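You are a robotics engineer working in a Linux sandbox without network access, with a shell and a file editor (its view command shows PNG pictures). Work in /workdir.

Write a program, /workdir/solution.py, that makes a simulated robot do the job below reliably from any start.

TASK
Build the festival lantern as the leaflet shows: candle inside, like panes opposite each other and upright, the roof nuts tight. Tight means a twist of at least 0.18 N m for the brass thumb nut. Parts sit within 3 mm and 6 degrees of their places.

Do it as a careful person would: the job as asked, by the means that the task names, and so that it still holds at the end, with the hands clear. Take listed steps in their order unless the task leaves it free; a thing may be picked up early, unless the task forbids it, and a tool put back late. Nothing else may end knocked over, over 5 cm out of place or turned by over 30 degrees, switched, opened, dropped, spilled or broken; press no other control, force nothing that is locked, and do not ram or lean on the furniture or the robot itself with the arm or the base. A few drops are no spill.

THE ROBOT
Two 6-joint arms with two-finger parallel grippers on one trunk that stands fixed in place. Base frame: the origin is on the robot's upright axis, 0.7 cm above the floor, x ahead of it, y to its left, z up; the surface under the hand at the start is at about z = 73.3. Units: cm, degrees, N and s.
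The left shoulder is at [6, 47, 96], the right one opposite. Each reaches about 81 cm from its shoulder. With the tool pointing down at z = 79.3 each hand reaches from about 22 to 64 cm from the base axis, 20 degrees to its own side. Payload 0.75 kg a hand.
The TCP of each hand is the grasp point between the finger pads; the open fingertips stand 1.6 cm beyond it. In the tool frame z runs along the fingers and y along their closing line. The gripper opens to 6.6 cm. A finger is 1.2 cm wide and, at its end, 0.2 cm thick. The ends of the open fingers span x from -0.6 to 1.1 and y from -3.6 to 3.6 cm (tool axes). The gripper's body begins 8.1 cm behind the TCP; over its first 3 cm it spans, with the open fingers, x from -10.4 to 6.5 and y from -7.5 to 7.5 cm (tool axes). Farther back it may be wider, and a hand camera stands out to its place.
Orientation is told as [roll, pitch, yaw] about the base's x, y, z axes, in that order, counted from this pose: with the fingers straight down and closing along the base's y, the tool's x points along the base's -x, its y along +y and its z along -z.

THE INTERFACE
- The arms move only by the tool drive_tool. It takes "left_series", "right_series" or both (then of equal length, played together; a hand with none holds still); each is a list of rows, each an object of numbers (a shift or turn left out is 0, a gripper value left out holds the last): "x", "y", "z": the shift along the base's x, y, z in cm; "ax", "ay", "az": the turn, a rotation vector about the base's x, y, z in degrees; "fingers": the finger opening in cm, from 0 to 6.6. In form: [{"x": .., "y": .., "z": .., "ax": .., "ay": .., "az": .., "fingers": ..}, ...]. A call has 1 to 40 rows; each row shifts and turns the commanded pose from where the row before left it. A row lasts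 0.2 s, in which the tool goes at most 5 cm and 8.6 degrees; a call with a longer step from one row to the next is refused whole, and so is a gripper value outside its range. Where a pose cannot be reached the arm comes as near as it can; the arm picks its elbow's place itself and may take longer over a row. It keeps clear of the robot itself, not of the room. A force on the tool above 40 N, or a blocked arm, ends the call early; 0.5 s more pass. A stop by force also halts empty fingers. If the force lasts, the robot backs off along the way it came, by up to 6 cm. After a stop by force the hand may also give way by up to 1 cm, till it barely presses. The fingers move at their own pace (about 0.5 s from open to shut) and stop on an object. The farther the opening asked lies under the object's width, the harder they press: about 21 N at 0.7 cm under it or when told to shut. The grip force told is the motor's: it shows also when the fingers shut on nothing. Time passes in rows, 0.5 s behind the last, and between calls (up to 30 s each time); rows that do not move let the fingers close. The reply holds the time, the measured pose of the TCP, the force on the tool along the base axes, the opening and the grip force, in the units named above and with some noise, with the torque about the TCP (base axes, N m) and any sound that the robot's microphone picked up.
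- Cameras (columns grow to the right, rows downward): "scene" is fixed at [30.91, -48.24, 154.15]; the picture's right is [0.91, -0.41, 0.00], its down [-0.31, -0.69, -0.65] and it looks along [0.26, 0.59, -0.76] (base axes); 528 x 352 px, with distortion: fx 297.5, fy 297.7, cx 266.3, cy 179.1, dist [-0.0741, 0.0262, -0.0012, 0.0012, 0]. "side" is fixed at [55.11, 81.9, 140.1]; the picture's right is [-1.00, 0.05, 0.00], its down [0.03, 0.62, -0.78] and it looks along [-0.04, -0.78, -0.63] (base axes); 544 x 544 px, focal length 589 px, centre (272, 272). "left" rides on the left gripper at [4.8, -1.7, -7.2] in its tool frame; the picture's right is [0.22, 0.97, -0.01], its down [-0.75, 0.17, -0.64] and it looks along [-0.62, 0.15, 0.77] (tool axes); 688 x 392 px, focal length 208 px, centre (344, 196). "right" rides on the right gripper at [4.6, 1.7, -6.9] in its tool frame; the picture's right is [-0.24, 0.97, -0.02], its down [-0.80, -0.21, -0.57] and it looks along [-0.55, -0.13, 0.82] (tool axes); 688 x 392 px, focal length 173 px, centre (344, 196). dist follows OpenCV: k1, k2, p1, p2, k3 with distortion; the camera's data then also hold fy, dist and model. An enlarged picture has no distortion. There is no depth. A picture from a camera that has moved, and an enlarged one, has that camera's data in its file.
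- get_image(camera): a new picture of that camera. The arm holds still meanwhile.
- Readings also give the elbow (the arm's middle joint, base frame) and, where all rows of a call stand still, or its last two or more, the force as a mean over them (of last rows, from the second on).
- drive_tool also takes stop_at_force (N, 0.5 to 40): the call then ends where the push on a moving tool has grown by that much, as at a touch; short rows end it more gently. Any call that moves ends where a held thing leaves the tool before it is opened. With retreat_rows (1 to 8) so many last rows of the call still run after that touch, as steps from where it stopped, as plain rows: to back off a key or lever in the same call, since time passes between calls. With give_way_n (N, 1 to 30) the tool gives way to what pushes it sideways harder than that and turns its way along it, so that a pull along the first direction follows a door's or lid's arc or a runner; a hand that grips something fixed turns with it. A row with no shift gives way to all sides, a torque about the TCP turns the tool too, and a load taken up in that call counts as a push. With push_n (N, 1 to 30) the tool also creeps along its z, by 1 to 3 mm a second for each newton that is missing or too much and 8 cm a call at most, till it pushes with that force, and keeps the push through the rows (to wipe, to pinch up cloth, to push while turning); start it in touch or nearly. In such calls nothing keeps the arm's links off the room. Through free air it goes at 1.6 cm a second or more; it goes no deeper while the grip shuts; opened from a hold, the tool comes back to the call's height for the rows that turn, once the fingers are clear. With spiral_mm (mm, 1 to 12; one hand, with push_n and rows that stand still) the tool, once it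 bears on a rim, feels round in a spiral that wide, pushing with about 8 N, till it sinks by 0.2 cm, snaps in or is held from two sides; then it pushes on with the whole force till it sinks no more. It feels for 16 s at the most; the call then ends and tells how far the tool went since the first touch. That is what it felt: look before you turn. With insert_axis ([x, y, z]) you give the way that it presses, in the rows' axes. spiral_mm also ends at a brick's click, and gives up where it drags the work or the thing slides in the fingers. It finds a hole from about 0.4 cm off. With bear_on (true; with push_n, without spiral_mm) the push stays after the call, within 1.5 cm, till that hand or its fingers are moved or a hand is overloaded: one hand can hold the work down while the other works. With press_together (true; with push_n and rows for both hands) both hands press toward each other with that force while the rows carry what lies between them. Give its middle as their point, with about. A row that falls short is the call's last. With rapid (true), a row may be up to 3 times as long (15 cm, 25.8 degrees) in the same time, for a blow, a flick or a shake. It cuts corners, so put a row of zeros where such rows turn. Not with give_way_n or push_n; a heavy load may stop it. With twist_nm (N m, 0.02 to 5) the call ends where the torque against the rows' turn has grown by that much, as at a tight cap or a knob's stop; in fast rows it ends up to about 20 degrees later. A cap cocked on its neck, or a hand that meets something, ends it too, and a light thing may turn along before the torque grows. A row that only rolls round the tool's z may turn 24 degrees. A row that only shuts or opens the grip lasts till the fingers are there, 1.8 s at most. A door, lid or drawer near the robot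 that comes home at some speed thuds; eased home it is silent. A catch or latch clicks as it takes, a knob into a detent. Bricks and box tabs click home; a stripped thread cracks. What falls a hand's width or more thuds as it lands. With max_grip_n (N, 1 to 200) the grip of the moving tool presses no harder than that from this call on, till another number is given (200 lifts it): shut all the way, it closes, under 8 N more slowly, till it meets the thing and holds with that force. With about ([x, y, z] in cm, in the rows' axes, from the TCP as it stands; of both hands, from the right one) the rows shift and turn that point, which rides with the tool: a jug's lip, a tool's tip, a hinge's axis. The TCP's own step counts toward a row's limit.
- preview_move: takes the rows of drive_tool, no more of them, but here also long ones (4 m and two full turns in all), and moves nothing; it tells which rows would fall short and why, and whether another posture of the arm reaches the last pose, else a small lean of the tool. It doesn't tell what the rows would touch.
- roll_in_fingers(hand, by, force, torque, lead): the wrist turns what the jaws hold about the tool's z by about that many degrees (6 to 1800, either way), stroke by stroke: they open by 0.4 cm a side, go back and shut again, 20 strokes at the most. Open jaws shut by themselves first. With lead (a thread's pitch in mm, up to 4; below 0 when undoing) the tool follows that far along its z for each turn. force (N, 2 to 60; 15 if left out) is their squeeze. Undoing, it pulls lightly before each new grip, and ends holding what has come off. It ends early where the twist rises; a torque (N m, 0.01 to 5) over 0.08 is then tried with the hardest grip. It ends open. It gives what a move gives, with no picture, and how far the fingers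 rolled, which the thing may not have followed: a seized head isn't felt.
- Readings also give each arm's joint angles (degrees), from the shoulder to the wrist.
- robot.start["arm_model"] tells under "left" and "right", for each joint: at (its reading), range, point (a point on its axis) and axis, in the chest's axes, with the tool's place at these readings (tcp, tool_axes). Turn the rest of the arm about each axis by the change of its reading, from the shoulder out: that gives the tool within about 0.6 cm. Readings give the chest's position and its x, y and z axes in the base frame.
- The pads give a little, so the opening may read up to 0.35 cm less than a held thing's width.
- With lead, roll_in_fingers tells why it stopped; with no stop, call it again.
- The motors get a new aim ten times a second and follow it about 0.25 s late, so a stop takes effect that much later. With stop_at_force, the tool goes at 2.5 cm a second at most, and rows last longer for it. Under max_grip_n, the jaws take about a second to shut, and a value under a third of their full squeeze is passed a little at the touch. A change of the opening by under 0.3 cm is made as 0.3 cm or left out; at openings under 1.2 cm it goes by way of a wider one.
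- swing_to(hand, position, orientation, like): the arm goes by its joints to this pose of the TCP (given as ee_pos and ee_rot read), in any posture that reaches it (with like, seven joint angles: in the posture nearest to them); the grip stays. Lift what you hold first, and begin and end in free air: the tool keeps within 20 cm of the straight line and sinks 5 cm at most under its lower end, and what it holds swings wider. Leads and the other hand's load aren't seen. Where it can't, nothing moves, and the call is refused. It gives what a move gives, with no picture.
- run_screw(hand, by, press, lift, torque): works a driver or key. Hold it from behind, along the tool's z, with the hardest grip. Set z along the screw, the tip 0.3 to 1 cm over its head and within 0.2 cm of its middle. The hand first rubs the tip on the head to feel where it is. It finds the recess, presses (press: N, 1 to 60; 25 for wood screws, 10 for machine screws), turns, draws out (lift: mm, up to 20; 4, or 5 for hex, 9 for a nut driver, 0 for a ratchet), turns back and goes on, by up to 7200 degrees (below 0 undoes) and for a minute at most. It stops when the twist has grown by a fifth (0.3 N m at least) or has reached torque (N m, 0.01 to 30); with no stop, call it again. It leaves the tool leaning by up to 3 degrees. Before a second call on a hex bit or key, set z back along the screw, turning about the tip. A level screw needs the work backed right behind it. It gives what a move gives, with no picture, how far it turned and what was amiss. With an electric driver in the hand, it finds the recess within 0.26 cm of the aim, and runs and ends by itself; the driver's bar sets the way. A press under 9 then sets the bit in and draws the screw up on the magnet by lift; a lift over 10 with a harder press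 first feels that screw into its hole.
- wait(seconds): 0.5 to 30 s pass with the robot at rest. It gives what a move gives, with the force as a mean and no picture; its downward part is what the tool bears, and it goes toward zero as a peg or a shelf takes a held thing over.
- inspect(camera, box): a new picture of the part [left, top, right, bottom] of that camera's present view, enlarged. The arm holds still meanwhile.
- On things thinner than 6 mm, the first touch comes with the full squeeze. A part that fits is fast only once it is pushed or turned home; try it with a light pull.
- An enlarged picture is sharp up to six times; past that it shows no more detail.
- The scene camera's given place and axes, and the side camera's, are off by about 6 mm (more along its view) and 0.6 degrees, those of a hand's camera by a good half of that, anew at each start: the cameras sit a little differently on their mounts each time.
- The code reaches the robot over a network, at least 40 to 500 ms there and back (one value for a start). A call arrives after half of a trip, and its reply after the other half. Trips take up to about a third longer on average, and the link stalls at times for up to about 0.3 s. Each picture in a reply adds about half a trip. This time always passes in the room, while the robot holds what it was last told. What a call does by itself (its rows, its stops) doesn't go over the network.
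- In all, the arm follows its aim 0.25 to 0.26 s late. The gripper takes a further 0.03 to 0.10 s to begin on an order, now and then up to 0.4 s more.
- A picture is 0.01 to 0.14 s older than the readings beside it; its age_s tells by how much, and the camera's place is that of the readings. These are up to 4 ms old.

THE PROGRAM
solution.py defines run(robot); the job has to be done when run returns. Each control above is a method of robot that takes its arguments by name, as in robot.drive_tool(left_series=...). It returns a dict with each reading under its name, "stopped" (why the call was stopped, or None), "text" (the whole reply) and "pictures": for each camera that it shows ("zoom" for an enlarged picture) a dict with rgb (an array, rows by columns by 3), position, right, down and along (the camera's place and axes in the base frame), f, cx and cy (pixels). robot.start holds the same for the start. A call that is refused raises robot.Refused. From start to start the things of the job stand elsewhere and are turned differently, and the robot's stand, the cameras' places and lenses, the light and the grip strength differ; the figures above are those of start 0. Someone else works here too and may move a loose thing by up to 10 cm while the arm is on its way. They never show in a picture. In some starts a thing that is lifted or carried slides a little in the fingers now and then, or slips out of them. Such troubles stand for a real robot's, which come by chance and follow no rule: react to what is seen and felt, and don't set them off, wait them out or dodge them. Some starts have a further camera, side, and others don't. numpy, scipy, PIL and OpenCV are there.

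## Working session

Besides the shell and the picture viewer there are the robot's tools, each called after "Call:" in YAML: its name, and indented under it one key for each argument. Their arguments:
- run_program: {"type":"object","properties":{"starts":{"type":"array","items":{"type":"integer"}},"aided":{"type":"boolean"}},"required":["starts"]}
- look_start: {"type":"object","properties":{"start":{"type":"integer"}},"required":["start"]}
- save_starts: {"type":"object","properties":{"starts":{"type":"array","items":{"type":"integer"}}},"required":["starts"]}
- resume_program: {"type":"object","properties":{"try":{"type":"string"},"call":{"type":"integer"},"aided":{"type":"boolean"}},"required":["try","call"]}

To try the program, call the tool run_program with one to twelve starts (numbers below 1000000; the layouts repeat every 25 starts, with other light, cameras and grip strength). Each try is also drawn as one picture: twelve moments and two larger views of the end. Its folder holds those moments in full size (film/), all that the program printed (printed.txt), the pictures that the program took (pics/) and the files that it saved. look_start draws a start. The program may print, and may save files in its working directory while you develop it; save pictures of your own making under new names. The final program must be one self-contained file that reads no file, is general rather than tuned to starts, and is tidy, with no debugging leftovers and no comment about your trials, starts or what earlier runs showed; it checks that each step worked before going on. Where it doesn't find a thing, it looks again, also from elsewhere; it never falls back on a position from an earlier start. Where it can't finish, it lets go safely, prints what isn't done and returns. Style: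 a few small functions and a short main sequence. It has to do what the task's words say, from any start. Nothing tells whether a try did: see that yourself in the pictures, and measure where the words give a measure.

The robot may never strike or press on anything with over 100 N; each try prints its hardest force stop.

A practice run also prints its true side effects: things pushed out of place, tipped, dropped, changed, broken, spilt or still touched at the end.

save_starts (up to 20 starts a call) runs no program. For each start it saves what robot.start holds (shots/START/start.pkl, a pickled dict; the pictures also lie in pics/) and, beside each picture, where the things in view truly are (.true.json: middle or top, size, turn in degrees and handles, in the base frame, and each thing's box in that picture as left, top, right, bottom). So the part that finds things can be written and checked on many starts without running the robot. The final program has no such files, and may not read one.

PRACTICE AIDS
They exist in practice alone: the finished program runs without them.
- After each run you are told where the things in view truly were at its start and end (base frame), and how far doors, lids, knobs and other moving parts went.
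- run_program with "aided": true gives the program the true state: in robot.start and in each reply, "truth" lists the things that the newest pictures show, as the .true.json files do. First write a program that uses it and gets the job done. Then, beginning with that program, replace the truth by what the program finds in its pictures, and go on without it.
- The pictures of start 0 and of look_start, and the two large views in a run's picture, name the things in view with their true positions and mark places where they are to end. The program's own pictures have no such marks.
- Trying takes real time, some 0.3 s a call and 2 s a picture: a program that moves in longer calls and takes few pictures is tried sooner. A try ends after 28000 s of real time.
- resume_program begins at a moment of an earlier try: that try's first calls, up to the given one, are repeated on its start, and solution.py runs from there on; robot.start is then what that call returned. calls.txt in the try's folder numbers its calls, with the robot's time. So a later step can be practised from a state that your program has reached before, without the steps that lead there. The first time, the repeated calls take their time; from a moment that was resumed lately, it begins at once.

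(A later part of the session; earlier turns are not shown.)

View /tmp/s.png

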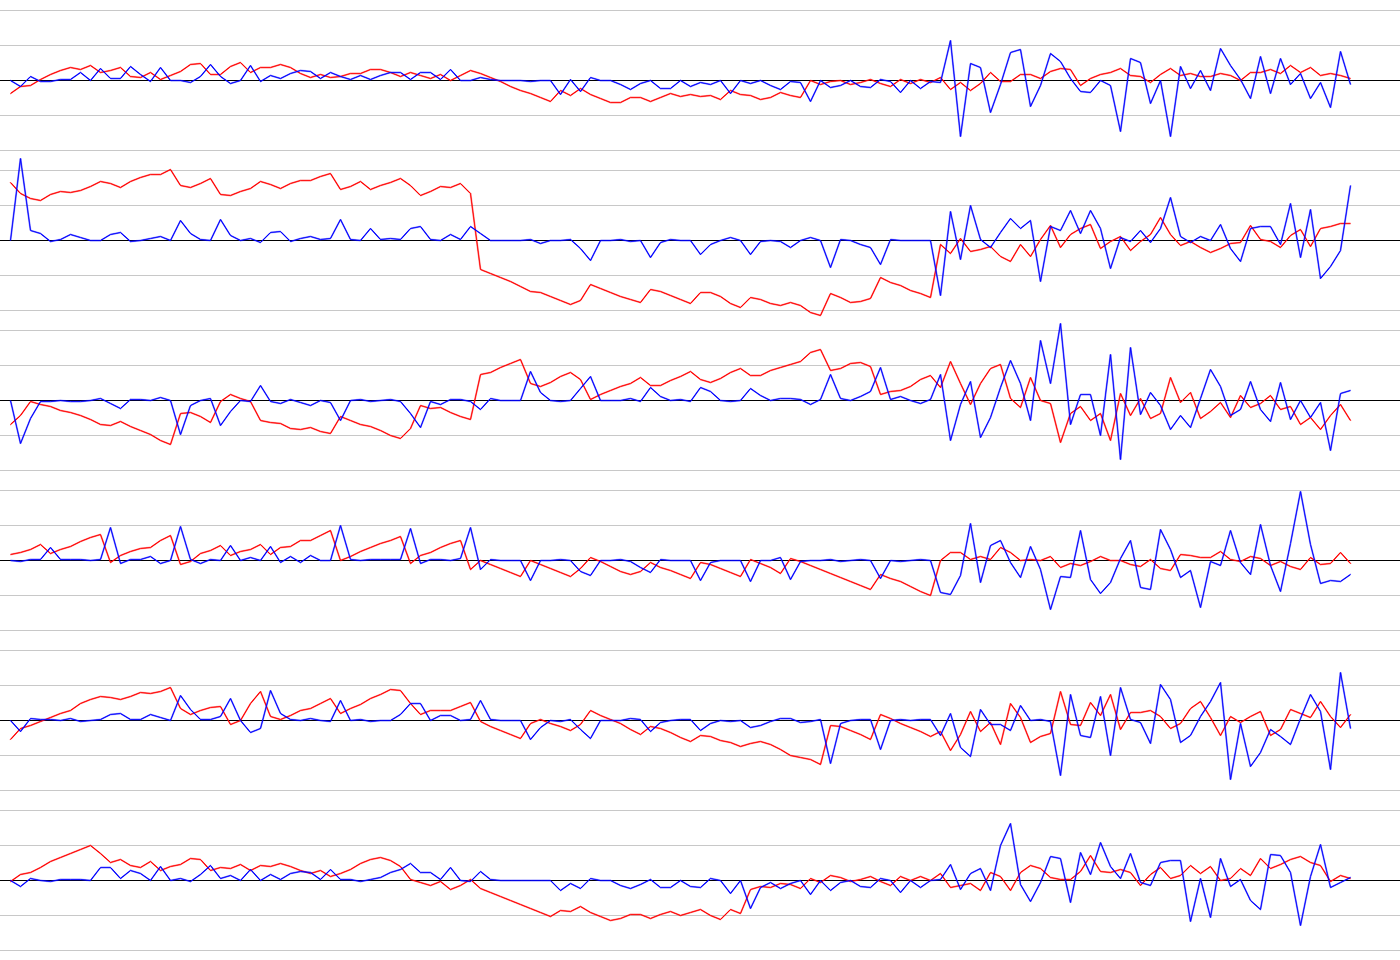

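```bash
cd /workdir && ls -la . src dev runs && cat src/a_core.py
```

```text
.:
total 60
drwxr-xr-x  8 agent agent  4096 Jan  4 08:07 .
drwxr-xr-x 22 root  root   4096 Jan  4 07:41 ..
drwxr-xr-x  2 agent agent  4096 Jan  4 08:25 dev
drwxr-xr-x  2 agent agent  4096 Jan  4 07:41 pics
drwxr-xr-x 11 agent agent  4096 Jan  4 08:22 runs
-rw-r--r--  1 agent agent   666 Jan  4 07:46 sheet.py
drwxr-xr-x 34 agent agent  4096 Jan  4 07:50 shots
-rw-r--r--  1 agent agent 18788 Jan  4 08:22 solution.py
drwxr-xr-x  2 agent agent  4096 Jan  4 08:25 src
drwxr-xr-x  3 agent agent  4096 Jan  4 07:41 start0
-rw-r--r--  1 agent agent  1258 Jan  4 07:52 stats.py

dev:
total 36
drwxr-xr-x 2 agent agent 4096 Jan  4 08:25 .
drwxr-xr-x 8 agent agent 4096 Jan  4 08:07 ..
-rw-r--r-- 1 agent agent 1769 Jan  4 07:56 base0.py
-rw-r--r-- 1 agent agent 1453 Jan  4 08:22 debug.py
-rw-r--r-- 1 agent agent 1919 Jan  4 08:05 fitkin.py
-rw-r--r-- 1 agent agent 1916 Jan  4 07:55 kin.py
-rw-r--r-- 1 agent agent 1098 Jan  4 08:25 load.py
-rw-r--r-- 1 agent agent 3435 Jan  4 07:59 sfm.py
-rw-r--r-- 1 agent agent  595 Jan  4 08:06 tru.py

runs:
total 44
drwxr-xr-x 11 agent agent 4096 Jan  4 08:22 .
drwxr-xr-x  8 agent agent 4096 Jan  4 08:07 ..
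drwxr-xr-x  4 agent agent 4096 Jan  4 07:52 003_start4
drwxr-xr-x  4 agent agent 4096 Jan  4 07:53 004_start0
drwxr-xr-x  4 agent agent 4096 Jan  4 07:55 005_start0
drwxr-xr-x  4 agent agent 4096 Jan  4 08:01 006_start0
drwxr-xr-x  4 agent agent 4096 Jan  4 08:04 006_start1
drwxr-xr-x  4 agent agent 4096 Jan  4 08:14 007_start1
drwxr-xr-x  4 agent agent 4096 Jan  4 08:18 008_start1
drwxr-xr-x  4 agent agent 4096 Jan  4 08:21 009_start1
drwxr-xr-x  4 agent agent 4096 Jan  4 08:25 010_start22

src:
total 32
drwxr-xr-x 2 agent agent 4096 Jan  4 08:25 .
drwxr-xr-x 8 agent agent 4096 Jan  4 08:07 ..
-rw-r--r-- 1 agent agent 4705 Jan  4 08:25 a_core.py
-rw-r--r-- 1 agent agent 7920 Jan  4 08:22 b_arm.py
-rw-r--r-- 1 agent agent 3067 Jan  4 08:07 c_calib.py
-rw-r--r-- 1 agent agent 1991 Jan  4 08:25 d_shapes.py
"""Builds the festival lantern with two soft arms and their hand cameras.

Poses are 4 x 4 matrices in the base frame; lengths are in cm and angles in degrees.
"""
import itertools
from dataclasses import dataclass

import cv2
import numpy as np
from scipy import ndimage
from scipy.spatial import ConvexHull
from scipy.spatial.transform import Rotation


class Failure(Exception):
    """A step that could not be done."""


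# ---------------------------------------------------------------- poses and fitting

def pose(shift=(0, 0, 0), turn=(0, 0, 0)):
    matrix = np.eye(4)
    matrix[:3, :3] = cv2.Rodrigues(np.radians(np.asarray(turn, float)))[0]
    matrix[:3, 3] = shift
    return matrix


def frame(axes, origin):
    return pose(origin, Rotation.from_matrix(np.transpose(axes)).as_rotvec(degrees=True))


def upright(position, yaw=0.0):
    return pose(position, (0, 0, yaw))


def raised(matrix, height):
    return pose((0, 0, height)) @ matrix


def inverse(matrix):
    return np.linalg.inv(matrix)


def carry(matrix, points):
    return np.asarray(points, float) @ matrix[:3, :3].T + matrix[:3, 3]


def nudged(matrix, step):
    """The pose shifted by step[:3] and turned about its own origin by step[3:]."""
    return pose(matrix[:3, 3] + step[:3], step[3:6]) @ pose(-matrix[:3, 3]) @ matrix


def step_between(start, end):
    turn = Rotation.from_matrix(end[:3, :3] @ start[:3, :3].T).as_rotvec(degrees=True)
    return np.r_[end[:3, 3] - start[:3, 3], turn]


def yaw_of(matrix):
    return np.degrees(np.arctan2(matrix[1, 0], matrix[0, 0]))


def tilt_of(matrix):
    return np.degrees(np.arccos(np.clip(matrix[2, 2], -1, 1)))


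def wrapped(angle, period=360):
    return (angle + period / 2) % period - period / 2


def length(vectors):
    return np.linalg.norm(vectors, axis=-1)


def unit(vectors):
    return vectors / (length(vectors)[..., None] + 1e-12)


FINGERS_DOWN = pose(turn=(0, 180, 0))


def hand_pose(position, heading, lean=0.0, roll=0.0):
    """Fingers down, then leaning so that they point a little along the heading."""
    return upright(position, heading) @ pose(turn=(0, -lean, 0)) @ pose(turn=(0, 0, roll)) @ FINGERS_DOWN


def slopes(function, x, step=1e-3):
    """The value of a function and its Jacobian."""
    value = function(x)
    return value, np.stack([(function(x + d) - value) / step for d in np.eye(len(x)) * step], -1)


def fit_step(x, misfit, jacobian, weights, spread):
    """One weighted Gauss-Newton step on unknowns that lie within about `spread` of zero."""
    normal = jacobian.T @ (jacobian * weights[:, None]) + np.diag(spread ** -2.0)
    return x - np.linalg.solve(normal, jacobian.T @ (misfit * weights) + x * spread ** -2.0)


# ---------------------------------------------------------------- the arms

JOINTS = [0, 1, 3, 4, 5, 6]


class Chain:
    """The kinematics of one arm."""

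    def __init__(self, start, side):
        model = start["arm_model"][side]
        chest = frame(start["chest axes"], start["chest position"])
        self.rest = np.array(model["at"])[JOINTS]
        self.limits = np.array(model["range"])[JOINTS]
        self.points = carry(chest, model["point"])[JOINTS]
        self.axes = unit(np.array(model["axis"])[JOINTS] @ chest[:3, :3].T)
        self.tool = chest @ frame(model["tool_axes"], model["tcp"])

    def links(self, angles):
        """The tool's pose, and the axis and a point of each joint."""
        moved, axes, points = np.eye(4), [], []
        for axis, point, angle in zip(self.axes, self.points, angles - self.rest):
            axes.append(moved[:3, :3] @ axis)
            points.append(carry(moved, point))
            joint = pose(turn=axis * angle)
            joint[:3, 3] = point - joint[:3, :3] @ point
            moved = moved @ joint
        return moved @ self.tool, np.array(axes), np.array(points)

    def forward(self, angles):
        return self.links(angles)[0]

    def jacobian(self, angles, tip=(0, 0, 0)):
        tool, axes, points = self.links(angles)
        return tool, np.r_[np.radians(np.cross(axes, carry(tool, tip) - points)).T, axes.T]

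    def solve(self, goal, angles):
        """The joint angles near the given ones that put the tool at the goal, or None."""
        angles = np.array(angles, float)
        for _ in range(30):
            tool, jacobian = self.jacobian(angles)
            error = step_between(tool, goal)
            if np.abs(error).max() < 1e-3:
                angles[5] = wrapped(angles[5])
                return angles
            step = np.linalg.solve(jacobian.T @ jacobian + 1e-5 * np.eye(6), jacobian.T @ error)
            angles += step * min(1, 20 / (np.abs(step[:5]).max() + 1e-9))
        return None
```

```bash
cd /workdir && cat src/b_arm.py src/c_calib.py src/d_shapes.py
```

```text
    def allows(self, angles):
        """Whether a posture keeps off the joints' ends, the stretched elbow and the straight wrist."""
        return (angles is not None and angles[2] > 30 and angles[4] > 8
                and np.all(np.abs(angles - self.limits.mean(1)) < np.ptp(self.limits, axis=1) / 2 - 10))


def camera_pose(picture):
    return frame([picture["right"], picture["down"], picture["along"]], picture["position"])


class View:
    """A picture from a hand's camera."""

    def __init__(self, arm, picture):
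        self.arm, self.gap, self.rgb = arm, arm.gap, np.ascontiguousarray(picture["rgb"])
        self.focal, self.centre = picture["f"], np.array([picture["cx"], picture["cy"]])
        self.angles = arm.chain.solve(camera_pose(picture) @ inverse(arm.told_seat), arm.angles)
        self.camera = arm.camera(self.angles)
        self.size = np.array(self.rgb.shape[1::-1])

    @property
    def tool(self):
        return self.camera @ inverse(self.arm.seat)

    def project(self, points):
        local = carry(inverse(self.camera), points)
        return local[..., :2] / np.maximum(local[..., 2:], 0.5) * self.focal + self.centre - 0.5

    def shows(self, pixels, margin=2):
        return np.all((pixels > margin) & (pixels < self.size - 1 - margin), axis=-1)


class Arm:
    """One arm: goes to true poses in spite of the sag and the friction of its joints."""

    def __init__(self, robot, side):
        self.robot, self.side, self.sign = robot, side, 1 if side == "left" else -1
        self.chain = Chain(robot.start, side)
        self.shoulder = self.chain.points[1]
        self.lens = robot.start["pictures"][side]
        self.told_seat = inverse(self.chain.tool) @ camera_pose(self.lens)
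        self.zeros, self.seat = np.zeros(6), self.told_seat
        self.note(robot.start)
        self.order = self.angles.copy()
        self.sag = np.array([0, -0.5, -0.3, 0, 0, 0])
        self.friction = np.array([0.16, 0.75, 0.42, 0.17, 0.18, 0.17])
        self.load = self.grip = None

    def note(self, reply):
        """Keeps the readings; the tool's finer reading refines those of the joints."""
        turn = Rotation.from_euler("xyz", reply[f"{self.side}_ee_rot"], degrees=True).as_rotvec(degrees=True)
        read = pose(reply[f"{self.side}_ee_pos"], turn) @ FINGERS_DOWN
        angles = np.array(reply[f"{self.side}_joint angles"])[JOINTS]
        tool, jacobian = self.chain.jacobian(angles)
        self.angles = angles + fit_step(np.zeros(6), step_between(read, tool), jacobian,
                                        np.repeat([100.0, 1.0], 3), np.ones(6))
        self.gap = reply[f"{self.side}_finger_gap"]
        self.reply = reply

    @property
    def tool(self):
        return self.chain.forward(self.angles + self.zeros)

    def camera(self, angles):
        return self.chain.forward(angles + self.zeros) @ self.seat

    def bearing(self, point):
        return np.degrees(np.arctan2(point[1] - self.shoulder[1], point[0] - self.shoulder[0]))

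    def posture(self, goal):
        """The joints' readings, elbow up, that truly put the tool at the goal, or None."""
        wrist = carry(goal, (0, 0, -20))
        if length(wrist - self.shoulder) > 60:
            return None
        bearing = self.bearing(wrist)
        roll = self.sign * wrapped(yaw_of(goal @ FINGERS_DOWN) - bearing)
        angles = self.chain.solve(goal, [-self.sign * bearing, 25, 75, 0, 65, roll])
        return angles - self.zeros if self.chain.allows(angles) else None

    def drive(self, orders, fingers=None, **options):
        """Sends joint orders as rows of tool steps; False if the call was stopped."""
        for first in range(0, len(orders), 40):
            part = orders[first:first + 40]
            tools = [self.chain.forward(order) for order in [self.order, *part]]
            rows = [dict(zip(("x", "y", "z", "ax", "ay", "az"), step_between(a, b).tolist()))
                    for a, b in zip(tools, tools[1:])]
            if fingers is not None:
                rows[0]["fingers"] = float(np.clip(fingers, 0, 6.6))
            self.note(self.robot.drive_tool(**{f"{self.side}_series": rows}, **options))
            self.order = np.array(part[-1])
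            TRACE(self, rows, options)
            if self.reply["stopped"]:
                self.order = self.angles + self.sag
                return False
        return True

    def follow(self, postures, pace=1.0, fingers=None, learn=True):
        """Glides through the postures, leading each joint by its friction."""
        path = np.array([self.angles, *postures])
        tools = [self.chain.forward(angles) for angles in path]
        steps = np.array([step_between(a, b) for a, b in zip(tools, tools[1:])])
        cost = np.r_[0, np.cumsum(np.maximum(length(steps[:, :3]) / 2.2, length(steps[:, 3:]) / 4.5) + 1e-6)]
        count = int(cost[-1] / pace + min(3, 1 + 5 * cost[-1]))
        eased = (1 - np.cos(np.linspace(0, np.pi, count + 1))) / 2 * cost[-1]
        aims = np.transpose([np.interp(eased, cost, joint) for joint in path.T])
        ways = np.tanh(np.diff(aims, axis=0) / np.diff(eased)[:, None] * min(cost[-1], 1) / 0.08)
        done = self.drive(aims[1:] + self.sag + self.friction * ways, fingers)
        if done and learn:
            self.sag += 0.6 * np.clip(path[-1] - self.angles, -1.5, 1.5)
        return done

    def line(self, goal, start=None):
        """The postures along the straight way to the goal."""
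        start = self.tool if start is None else start
        step = step_between(start, goal)
        count = int(max(length(step[:3]), length(step[3:]) / 4)) + 1
        postures = [self.posture(nudged(start, step * (k + 1) / count)) for k in range(count)]
        if postures[-1] is None:
            raise Failure(f"the {self.side} hand cannot reach {goal[:3, 3].round()}")
        return [angles for angles in postures if angles is not None]

    def move(self, goal, **how):
        return self.follow(self.line(goal), **how)

    def swing(self, goal, **how):
        """Goes to a pose by turning the joints evenly."""
        return self.follow(np.linspace(self.angles, self.line(goal, goal)[0], 30)[1:], **how)

    def look(self, around=None):
        """A new picture; enlarged to the given points, if any."""
        if around is not None:
            local = carry(inverse(self.camera(self.angles)), around)
            pixels = local[:, :2] / np.maximum(local[:, 2:], 0.5) * self.lens["f"] + [self.lens["cx"], self.lens["cy"]]
            size = np.array(self.lens["rgb"].shape[1::-1])
            low, high = np.clip([pixels.min(0) - 8, pixels.max(0) + 8], 0, size)
            half = size / 2 * max(0.2, *((high - low) / size))
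            if half[0] < 0.45 * size[0]:
                middle = np.clip((low + high) / 2, half, size - half)
                box = [int(round(v)) for v in (*(middle - half), *(middle + half))]
                return View(self, self.robot.inspect(camera=self.side, box=box)["pictures"]["zoom"])
        return View(self, self.robot.get_image(camera=self.side)["pictures"][self.side])

    def park(self):
        self.swing(hand_pose((32, 44 * self.sign, 103), 0), fingers=0)

    def survey(self, stations):
        """Pictures from stations given as x, y, z, facing and lean for the left hand."""
        views = []
        for x, y, z, facing, lean in stations:
            point = (x, y * self.sign, z)
            self.swing(hand_pose(point, self.bearing(point), lean, facing * self.sign - self.bearing(point)), fingers=0)
            views.append(self.look())
        return views


STATIONS = [(36, 42, 104, 0, 8), (47, 48, 102, -25, 12), (58, 48, 100, -85, 15), (58, 33, 100, -10, 17),
            (45, 33, 101, 20, 0), (52, 17, 100, 65, 16), (38, 18, 99, 5, 5), (50, 7, 100, -20, 30),
            (39, 1, 99, 15, 22), (29, 10, 104, -45, 2), (42, 27, 99, -30, 35), (46, 24, 100, -115, 0)]


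# ---------------------------------------------------------------- calibration

# How far the joints' zeros (6) and a camera's seat (shift 3, turn 3) may be off.
CALIBRATION_SPREAD = np.array([0.8, 0.4, 0.5, 1.5, 1.5, 6, 0.35, 0.35, 0.35, 0.35, 0.35, 0.01])


def landmarks(view):
    """Rays through the distinctive spots of a picture, and what each spot looks like."""
    grey = cv2.cvtColor(view.rgb, cv2.COLOR_RGB2GRAY)
    grey = cv2.resize(cv2.convertScaleAbs(grey, alpha=130 / np.percentile(grey, 65)), None, fx=2, fy=2,
                      interpolation=cv2.INTER_CUBIC)
    spots, looks = cv2.SIFT_create(1500, contrastThreshold=0.015).detectAndCompute(grey, None)
    pixels = (np.array([spot.pt for spot in spots]) + 0.25) / 2
    rays = np.c_[(pixels - view.centre) / view.focal, np.ones(len(pixels))]
    return rays, np.sqrt(looks / looks.sum(1, keepdims=True))


def shared_landmarks(first, second):
    """The pairs of rays along which two pictures see the same spots."""
    distance = 1 - first[1] @ second[1].T
    best, runner_up = np.partition(distance, 1, axis=1)[:, :2].T
    a, b = first[0], second[0][distance.argmin(1)]
    keep = (best < 0.55 * runner_up) & (length(a - b) > 0.02)
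    if keep.sum() < 15:
        return a[:0], b[:0]
    a, b = a[keep], b[keep]
    agree = cv2.findEssentialMat(a[:, :2], b[:, :2], np.eye(3), cv2.RANSAC, 0.999, 0.005)[1]
    keep = np.zeros(len(a), bool) if agree is None else agree[:, 0] > 0
    return a[keep], b[keep]


def calibrate(arms, views):
    """Finds the joints' zeros and the cameras' seats that make the rays of all pictures meet."""
    marks = [landmarks(view) for view in views]
    pairs = list(itertools.combinations(range(len(views)), 2))
    shared = [shared_landmarks(marks[i], marks[j]) for i, j in pairs]
    i, j = np.repeat(pairs, [len(a) for a, _ in shared], axis=0).T
    a, b = (np.concatenate(rays) for rays in zip(*shared))

    def ray_misses(x):
        for arm, values in zip(arms, x.reshape(2, 12)):
            arm.zeros, arm.seat = values[:6], pose(values[6:9], values[9:]) @ arm.told_seat
        cameras = np.array([view.arm.camera(view.angles) for view in views])
        axes_a, axes_b = cameras[i, :3, :3], cameras[j, :3, :3]
        baseline = cameras[i, :3, 3] - cameras[j, :3, 3]
        line_b = np.einsum("nji,nj->ni", axes_b, np.cross(baseline, np.einsum("nij,nj->ni", axes_a, a)))
        line_a = np.einsum("nji,nj->ni", axes_a, np.cross(baseline, np.einsum("nij,nj->ni", axes_b, b)))
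        return (line_b * b).sum(1) / length(np.c_[line_a[:, :2], line_b[:, :2]]) * views[0].focal

    x = np.zeros(24)
    for tolerance in np.r_[np.geomspace(20, 0.3, 10), [0.3] * 6]:
        misses, jacobian = slopes(ray_misses, x)
        x = fit_step(x, misses, jacobian, 0.3 / (tolerance ** 2 + misses ** 2), np.tile(CALIBRATION_SPREAD, 2))
    met = np.abs(ray_misses(x)) < 0.7
    for view in views:
        view.camera = view.arm.camera(view.angles)
    DEBUG("calib", len(met), met.mean(), x.reshape(2, 12))
    return met.sum() > 500 and met.mean() > 0.6


# ---------------------------------------------------------------- shapes

def box(x, y=None):
    return np.array([(1, -1), (1, 1), (-1, 1), (-1, -1)]) * (x, x if y is None else y)


def disc(radius, sides=24, phase=0.0):
    angles = (np.arange(sides) + phase) * 2 * np.pi / sides
    return radius * np.c_[np.cos(angles), np.sin(angles)]


class Solid:
    """A body spanned by outlines at rising heights.

    Its `edges` are rows of: point, direction, the normals of the two faces that meet there.
    Its `planes` bound its convex hull; a hollow one is a bore, which hides nothing.
    """

    def __init__(self, *levels, at=(0, 0), hollow=False, spacing=0.4):
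        rings = np.array([np.c_[outline + np.array(at), np.full(len(outline), z)] for outline, z in levels])
        rings = rings[:, ::-1] if hollow else rings
        ahead = np.roll(rings, -1, 1)
        sides = unit(np.cross(ahead[:-1] - rings[:-1], rings[1:] - rings[:-1]))
        up = np.broadcast_to([0.0, 0, 1], sides[:1].shape)
        faces = np.concatenate([-up, sides, up])
        across = np.stack([rings, ahead, faces[:-1], faces[1:]], 2).reshape(-1, 4, 3)
        along = np.stack([rings[:-1], rings[1:], np.roll(sides, 1, 1), sides], 2).reshape(-1, 4, 3)
        edges = []
        for a, b, first, second in across[-len(rings[0]):] if hollow else np.concatenate([across, along]):
            count = max(1, round(length(b - a) / spacing))
            edges += [(a + (b - a) * (k + 0.5) / count, unit(b - a), first, second) for k in range(count)]
        self.edges, self.corners = np.array(edges), rings.reshape(-1, 3)
        self.planes = None if hollow else np.unique(ConvexHull(self.corners).equations.round(5), axis=0)


class Shape:
    def __init__(self, *solids):
        self.edges = np.concatenate([solid.edges for solid in solids])
        self.corners = np.concatenate([solid.corners for solid in solids])
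        self.hulls = [solid.planes for solid in solids if solid.planes is not None]
```

```bash
cd /workdir && cat dev/debug.py dev/load.py dev/tru.py sheet.py /tmp/e.py; tail -80 solution.py
```

```text
import pickle, time, os
np.set_printoptions(suppress=True, precision=2, linewidth=200)
_LOG = []
_VIEWS = []
_CALLS = [0]
def DEBUG(*a):
    _LOG.append(' '.join(('%.3f' % x if isinstance(x, float) else str(x)) for x in a))
def TRACE(arm, rows, options):
    r = arm.reply
    extra = [l for l in r['text'].split('\n') if not l.startswith(('time', 'left', 'right', 'chest'))]
    _LOG.append('    . t%.1f %s n%d %s lag%s gap %.2f %.0fN F%s %s %s %s' % (r['time'], arm.side[0], len(rows), arm.tool[:3, 3], arm.order - arm.sag - arm.angles, arm.gap, r[arm.side + '_finger_force'], r[arm.side + '_ft_force'], options or '', 'STOPPED ' + r['stopped'] if r['stopped'] else '', extra or ''))
_vi = View.__init__
def _v(self, arm, picture):
    _vi(self, arm, picture); self.n = len(_VIEWS); _VIEWS.append(self); _LOG.append('    . view %d %s f=%.0f' % (self.n, arm.side, self.focal))
View.__init__ = _v
def arm_state(a):
    return {k: v for k, v in a.__dict__.items() if k not in ('robot', 'chain', 'load')} | dict(chain=a.chain.__dict__)
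def dump(**more):
    open('debug.txt', 'w').write('\n'.join(_LOG) + '\n')
    arms = {v.arm.side: arm_state(v.arm) for v in _VIEWS}
    pickle.dump(dict(arms=arms, views=[{k: (x.side if k == 'arm' else cv2.imencode('.png', x)[1] if k == 'rgb' else x) for k, x in v.__dict__.items() if k in ('arm', 'gap', 'rgb', 'focal', 'centre', 'angles', 'camera', 'size', 'n')} for v in _VIEWS], **more), open('dump.pkl', 'wb'))
import sys,pickle,os;sys.path.insert(0,'/workdir/dev')
from tru import truth
import glob
for f in sorted(glob.glob('/workdir/src/*.py')): exec(compile(open(f).read(),f,'exec'))
np.set_printoptions(suppress=True,precision=2,linewidth=200)
DEBUG=print
def TRACE(*a): pass
def load(run):
    D=pickle.load(open(run+'/dump.pkl','rb'));arms={}
    for h,s in D['arms'].items():
        a=arms[h]=Arm.__new__(Arm);a.__dict__.update(s);a.chain=Chain.__new__(Chain);a.chain.__dict__.update(s['chain']);a.load=None
    views=[]
    for d in D['views']:
        v=View.__new__(View);v.__dict__.update(d);v.arm=arms[d['arm']];v.rgb=cv2.imdecode(d['rgb'],1);v.camera=v.arm.camera(v.angles);views.append(v)
    return arms,views,D
def tile(ims,cols,out='/tmp/s.png',k=1.0):
    ims=[cv2.resize(i,None,fx=k,fy=k,interpolation=cv2.INTER_AREA) for i in ims];ims+= [ims[0]*0]*(-len(ims)%cols)
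    cv2.imwrite(out,np.vstack([np.hstack(ims[i:i+cols]) for i in range(0,len(ims),cols)])[...,::-1])
def lab(v,im=None):
    im=v.rgb.copy() if im is None else im;cv2.putText(im,str(v.n),(5,22),0,.8,(0,255,0),2);return im
import json,glob,pickle,numpy as np
def truth(s):
    T={};seen=set()
    for f in glob.glob(f'/workdir/shots/{s%25}/pics/*.true.json')+glob.glob(f'/workdir/shots/{s%25+25}/pics/*.true.json'):
        for t in json.load(open(f))['things']:
            k=(t['name'],tuple(t['centre']))
            if k in seen: continue
            seen.add(k);n=t['name'];n={'lantern base':'base','grooved post':'post','red lantern pane':'red','yellow lantern pane':'yellow','battery candle':'candle','lantern roof':'roof','brass thumb nut':'nut'}.get(n,n)
            T.setdefault(n,[]).append(t)
    return T
import sys
from PIL import Image, ImageDraw
def sheet(files,out,cols=3,scale=1.0,label=True):
    ims=[Image.open(f).convert('RGB') for f in files]
    ims=[i.resize((int(i.width*scale),int(i.height*scale)),Image.LANCZOS) for i in ims]
    w=max(i.width for i in ims);h=max(i.height for i in ims)
    rows=(len(ims)+cols-1)//cols
    S=Image.new('RGB',(w*cols,h*rows))
    d=ImageDraw.Draw(S)
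    for k,i in enumerate(ims):
        S.paste(i,(w*(k%cols),h*(k//cols)))
        if label: d.text((w*(k%cols)+3,h*(k//cols)+3),files[k][-40:],fill=(0,255,0))
    S.save(out)
if __name__=='__main__':
    sheet(sys.argv[4:],sys.argv[1],int(sys.argv[2]),float(sys.argv[3]))
exec(open('dev/load.py').read())
arms,V,D=load('runs/010_start22')
tile([lab(V[i]) for i in [1,2,3,5,6,7,13,15,16,24,25,26,30,31,33,36,37,38,39,42,43,48,49,53]],4,k=.6)
def calibrate(arms, views):
    """Finds the joints' zeros and the cameras' seats that make the rays of all pictures meet."""
    marks = [landmarks(view) for view in views]
    pairs = list(itertools.combinations(range(len(views)), 2))
    shared = [shared_landmarks(marks[i], marks[j]) for i, j in pairs]
    i, j = np.repeat(pairs, [len(a) for a, _ in shared], axis=0).T
    a, b = (np.concatenate(rays) for rays in zip(*shared))

    def ray_misses(x):
        for arm, values in zip(arms, x.reshape(2, 12)):
            arm.zeros, arm.seat = values[:6], pose(values[6:9], values[9:]) @ arm.told_seat
        cameras = np.array([view.arm.camera(view.angles) for view in views])
        axes_a, axes_b = cameras[i, :3, :3], cameras[j, :3, :3]
        baseline = cameras[i, :3, 3] - cameras[j, :3, 3]
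        line_b = np.einsum("nji,nj->ni", axes_b, np.cross(baseline, np.einsum("nij,nj->ni", axes_a, a)))
        line_a = np.einsum("nji,nj->ni", axes_a, np.cross(baseline, np.einsum("nij,nj->ni", axes_b, b)))
        return (line_b * b).sum(1) / length(np.c_[line_a[:, :2], line_b[:, :2]]) * views[0].focal

    x = np.zeros(24)
    for tolerance in np.r_[np.geomspace(20, 0.3, 10), [0.3] * 6]:
        misses, jacobian = slopes(ray_misses, x)
        x = fit_step(x, misses, jacobian, 0.3 / (tolerance ** 2 + misses ** 2), np.tile(CALIBRATION_SPREAD, 2))
    met = np.abs(ray_misses(x)) < 0.7
    for view in views:
        view.camera = view.arm.camera(view.angles)
    DEBUG("calib", len(met), met.mean(), x.reshape(2, 12))
    return met.sum() > 500 and met.mean() > 0.6


import pickle, time, os
np.set_printoptions(suppress=True, precision=2, linewidth=200)
_LOG = []
_VIEWS = []
_CALLS = [0]
def DEBUG(*a):
    _LOG.append(' '.join(('%.3f' % x if isinstance(x, float) else str(x)) for x in a))
def TRACE(arm, rows, options):
    r = arm.reply
    extra = [l for l in r['text'].split('\n') if not l.startswith(('time', 'left', 'right', 'chest'))]
    _LOG.append('    . t%.1f %s n%d %s lag%s gap %.2f %.0fN F%s %s %s %s' % (r['time'], arm.side[0], len(rows), arm.tool[:3, 3], arm.order - arm.sag - arm.angles, arm.gap, r[arm.side + '_finger_force'], r[arm.side + '_ft_force'], options or '', 'STOPPED ' + r['stopped'] if r['stopped'] else '', extra or ''))
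_vi = View.__init__
def _v(self, arm, picture):
    _vi(self, arm, picture); self.n = len(_VIEWS); _VIEWS.append(self); _LOG.append('    . view %d %s f=%.0f' % (self.n, arm.side, self.focal))
View.__init__ = _v
def arm_state(a):
    return {k: v for k, v in a.__dict__.items() if k not in ('robot', 'chain', 'load')} | dict(chain=a.chain.__dict__)
def dump(**more):
    open('debug.txt', 'w').write('\n'.join(_LOG) + '\n')
    arms = {v.arm.side: arm_state(v.arm) for v in _VIEWS}
    pickle.dump(dict(arms=arms, views=[{k: (x.side if k == 'arm' else cv2.imencode('.png', x)[1] if k == 'rgb' else x) for k, x in v.__dict__.items() if k in ('arm', 'gap', 'rgb', 'focal', 'centre', 'angles', 'camera', 'size', 'n')} for v in _VIEWS], **more), open('dump.pkl', 'wb'))
def ball(c,r): return np.array(c)+np.r_[np.eye(3),-np.eye(3)]*r
def run(robot):
  try:
    arms=L,R=Arm(robot,'left'),Arm(robot,'right');T=robot.start['truth']
    R.park();views=[]
    for a in arms:
        views+=a.survey(STATIONS);a.park()
    calibrate(arms,views)
    g=lambda n:[np.array(t['centre']) for t in T if n in t['name']]
    def view(a,p,facing,lean,targets):
        b=a.bearing(p);a.swing(hand_pose(p,b,lean,facing-b))
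        for c,r in targets: a.look(ball(c,r))
    b=g('base')[0];po=min(g('post'),key=lambda p:p[0]);pa=min(g('pane'),key=lambda p:p[0])
    for d,f,l in(([-8,0,11],0,5),([0,7,11],-80,5),([-14,-2,13],10,30),([-1,-1,11],40,0)):
        view(L,po+d,f,l,[(po+[0,0,5.7],2),(po,7),(pa,8)])
    for d,f,l in(([-16,0,15],0,15),([-7,8,15],-45,22),([-22,-4,10],10,35),([-2,4,17],-60,24)):
        view(L,b+d,f,l,[(b-[0,0,2],11),(b+[-5,0,6],7),(b-[0,0,5],4)])
    L.swing(hand_pose([40,10,103],0));L.park()
    ro=g('roof')[0];ca=g('candle')[0];nu=g('nut')[2]
    for d,f,l in(([-16,-5,15],10,20),([-8,-12,15],55,25),([-22,-3,12],0,35),([-6,-3,15],20,30)):
        view(R,ro+d,f,l,[(ro-[0,0,2],10),(ro,4.5)])
    for d,f,l in(([-12,0,12],0,20),([-20,3,9],-10,35),([-5,-8,14],70,15)):
        view(R,ca+d,f,l,[(ca,4.5)])
    for d,f,l in(([-5,0,12],0,0),([-10,0,6],0,30),([0,-6,8],80,10)):
        view(R,nu+d,f,l,[(nu,2)])
    R.swing(hand_pose([36,-16,100],45,45,45),fingers=0)
    for roll,gap in((0,2.2),(45,2.2),(90,2.2),(135,2.2),(135,0),(135,6.6),(-45,6.6)):
        L.swing(hand_pose([36,15,100],-45,0,roll),fingers=gap);L.drive([L.order]*2);p=L.tool[:3,3]
        R.look(ball(p+[0,0,3],6));R.look(ball(p+[0,0,8],13));L.look()
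  finally: dump()
```

```bash
cd /workdir && python3 - <<'E'
a=open('src/a_core.py').read(); b=open('src/b_arm.py').read()
i=b.index('def camera_pose')
head=b[:i]
open('src/a_core.py','w').write(a.rstrip('\n')+'\n'+head.rstrip('\n')+'\n')
open('src/b_arm.py','w').write('\n\n'+b[i:])
E
tail -12 src/a_core.py; python3 /tmp/e.py && echo ok
```

```text
            error = step_between(tool, goal)
            if np.abs(error).max() < 1e-3:
                angles[5] = wrapped(angles[5])
                return angles
            step = np.linalg.solve(jacobian.T @ jacobian + 1e-5 * np.eye(6), jacobian.T @ error)
            angles += step * min(1, 20 / (np.abs(step[:5]).max() + 1e-9))
        return None

    def allows(self, angles):
        """Whether a posture keeps off the joints' ends, the stretched elbow and the straight wrist."""
        return (angles is not None and angles[2] > 30 and angles[4] > 8
                and np.all(np.abs(angles - self.limits.mean(1)) < np.ptp(self.limits, axis=1) / 2 - 10))
ok
```

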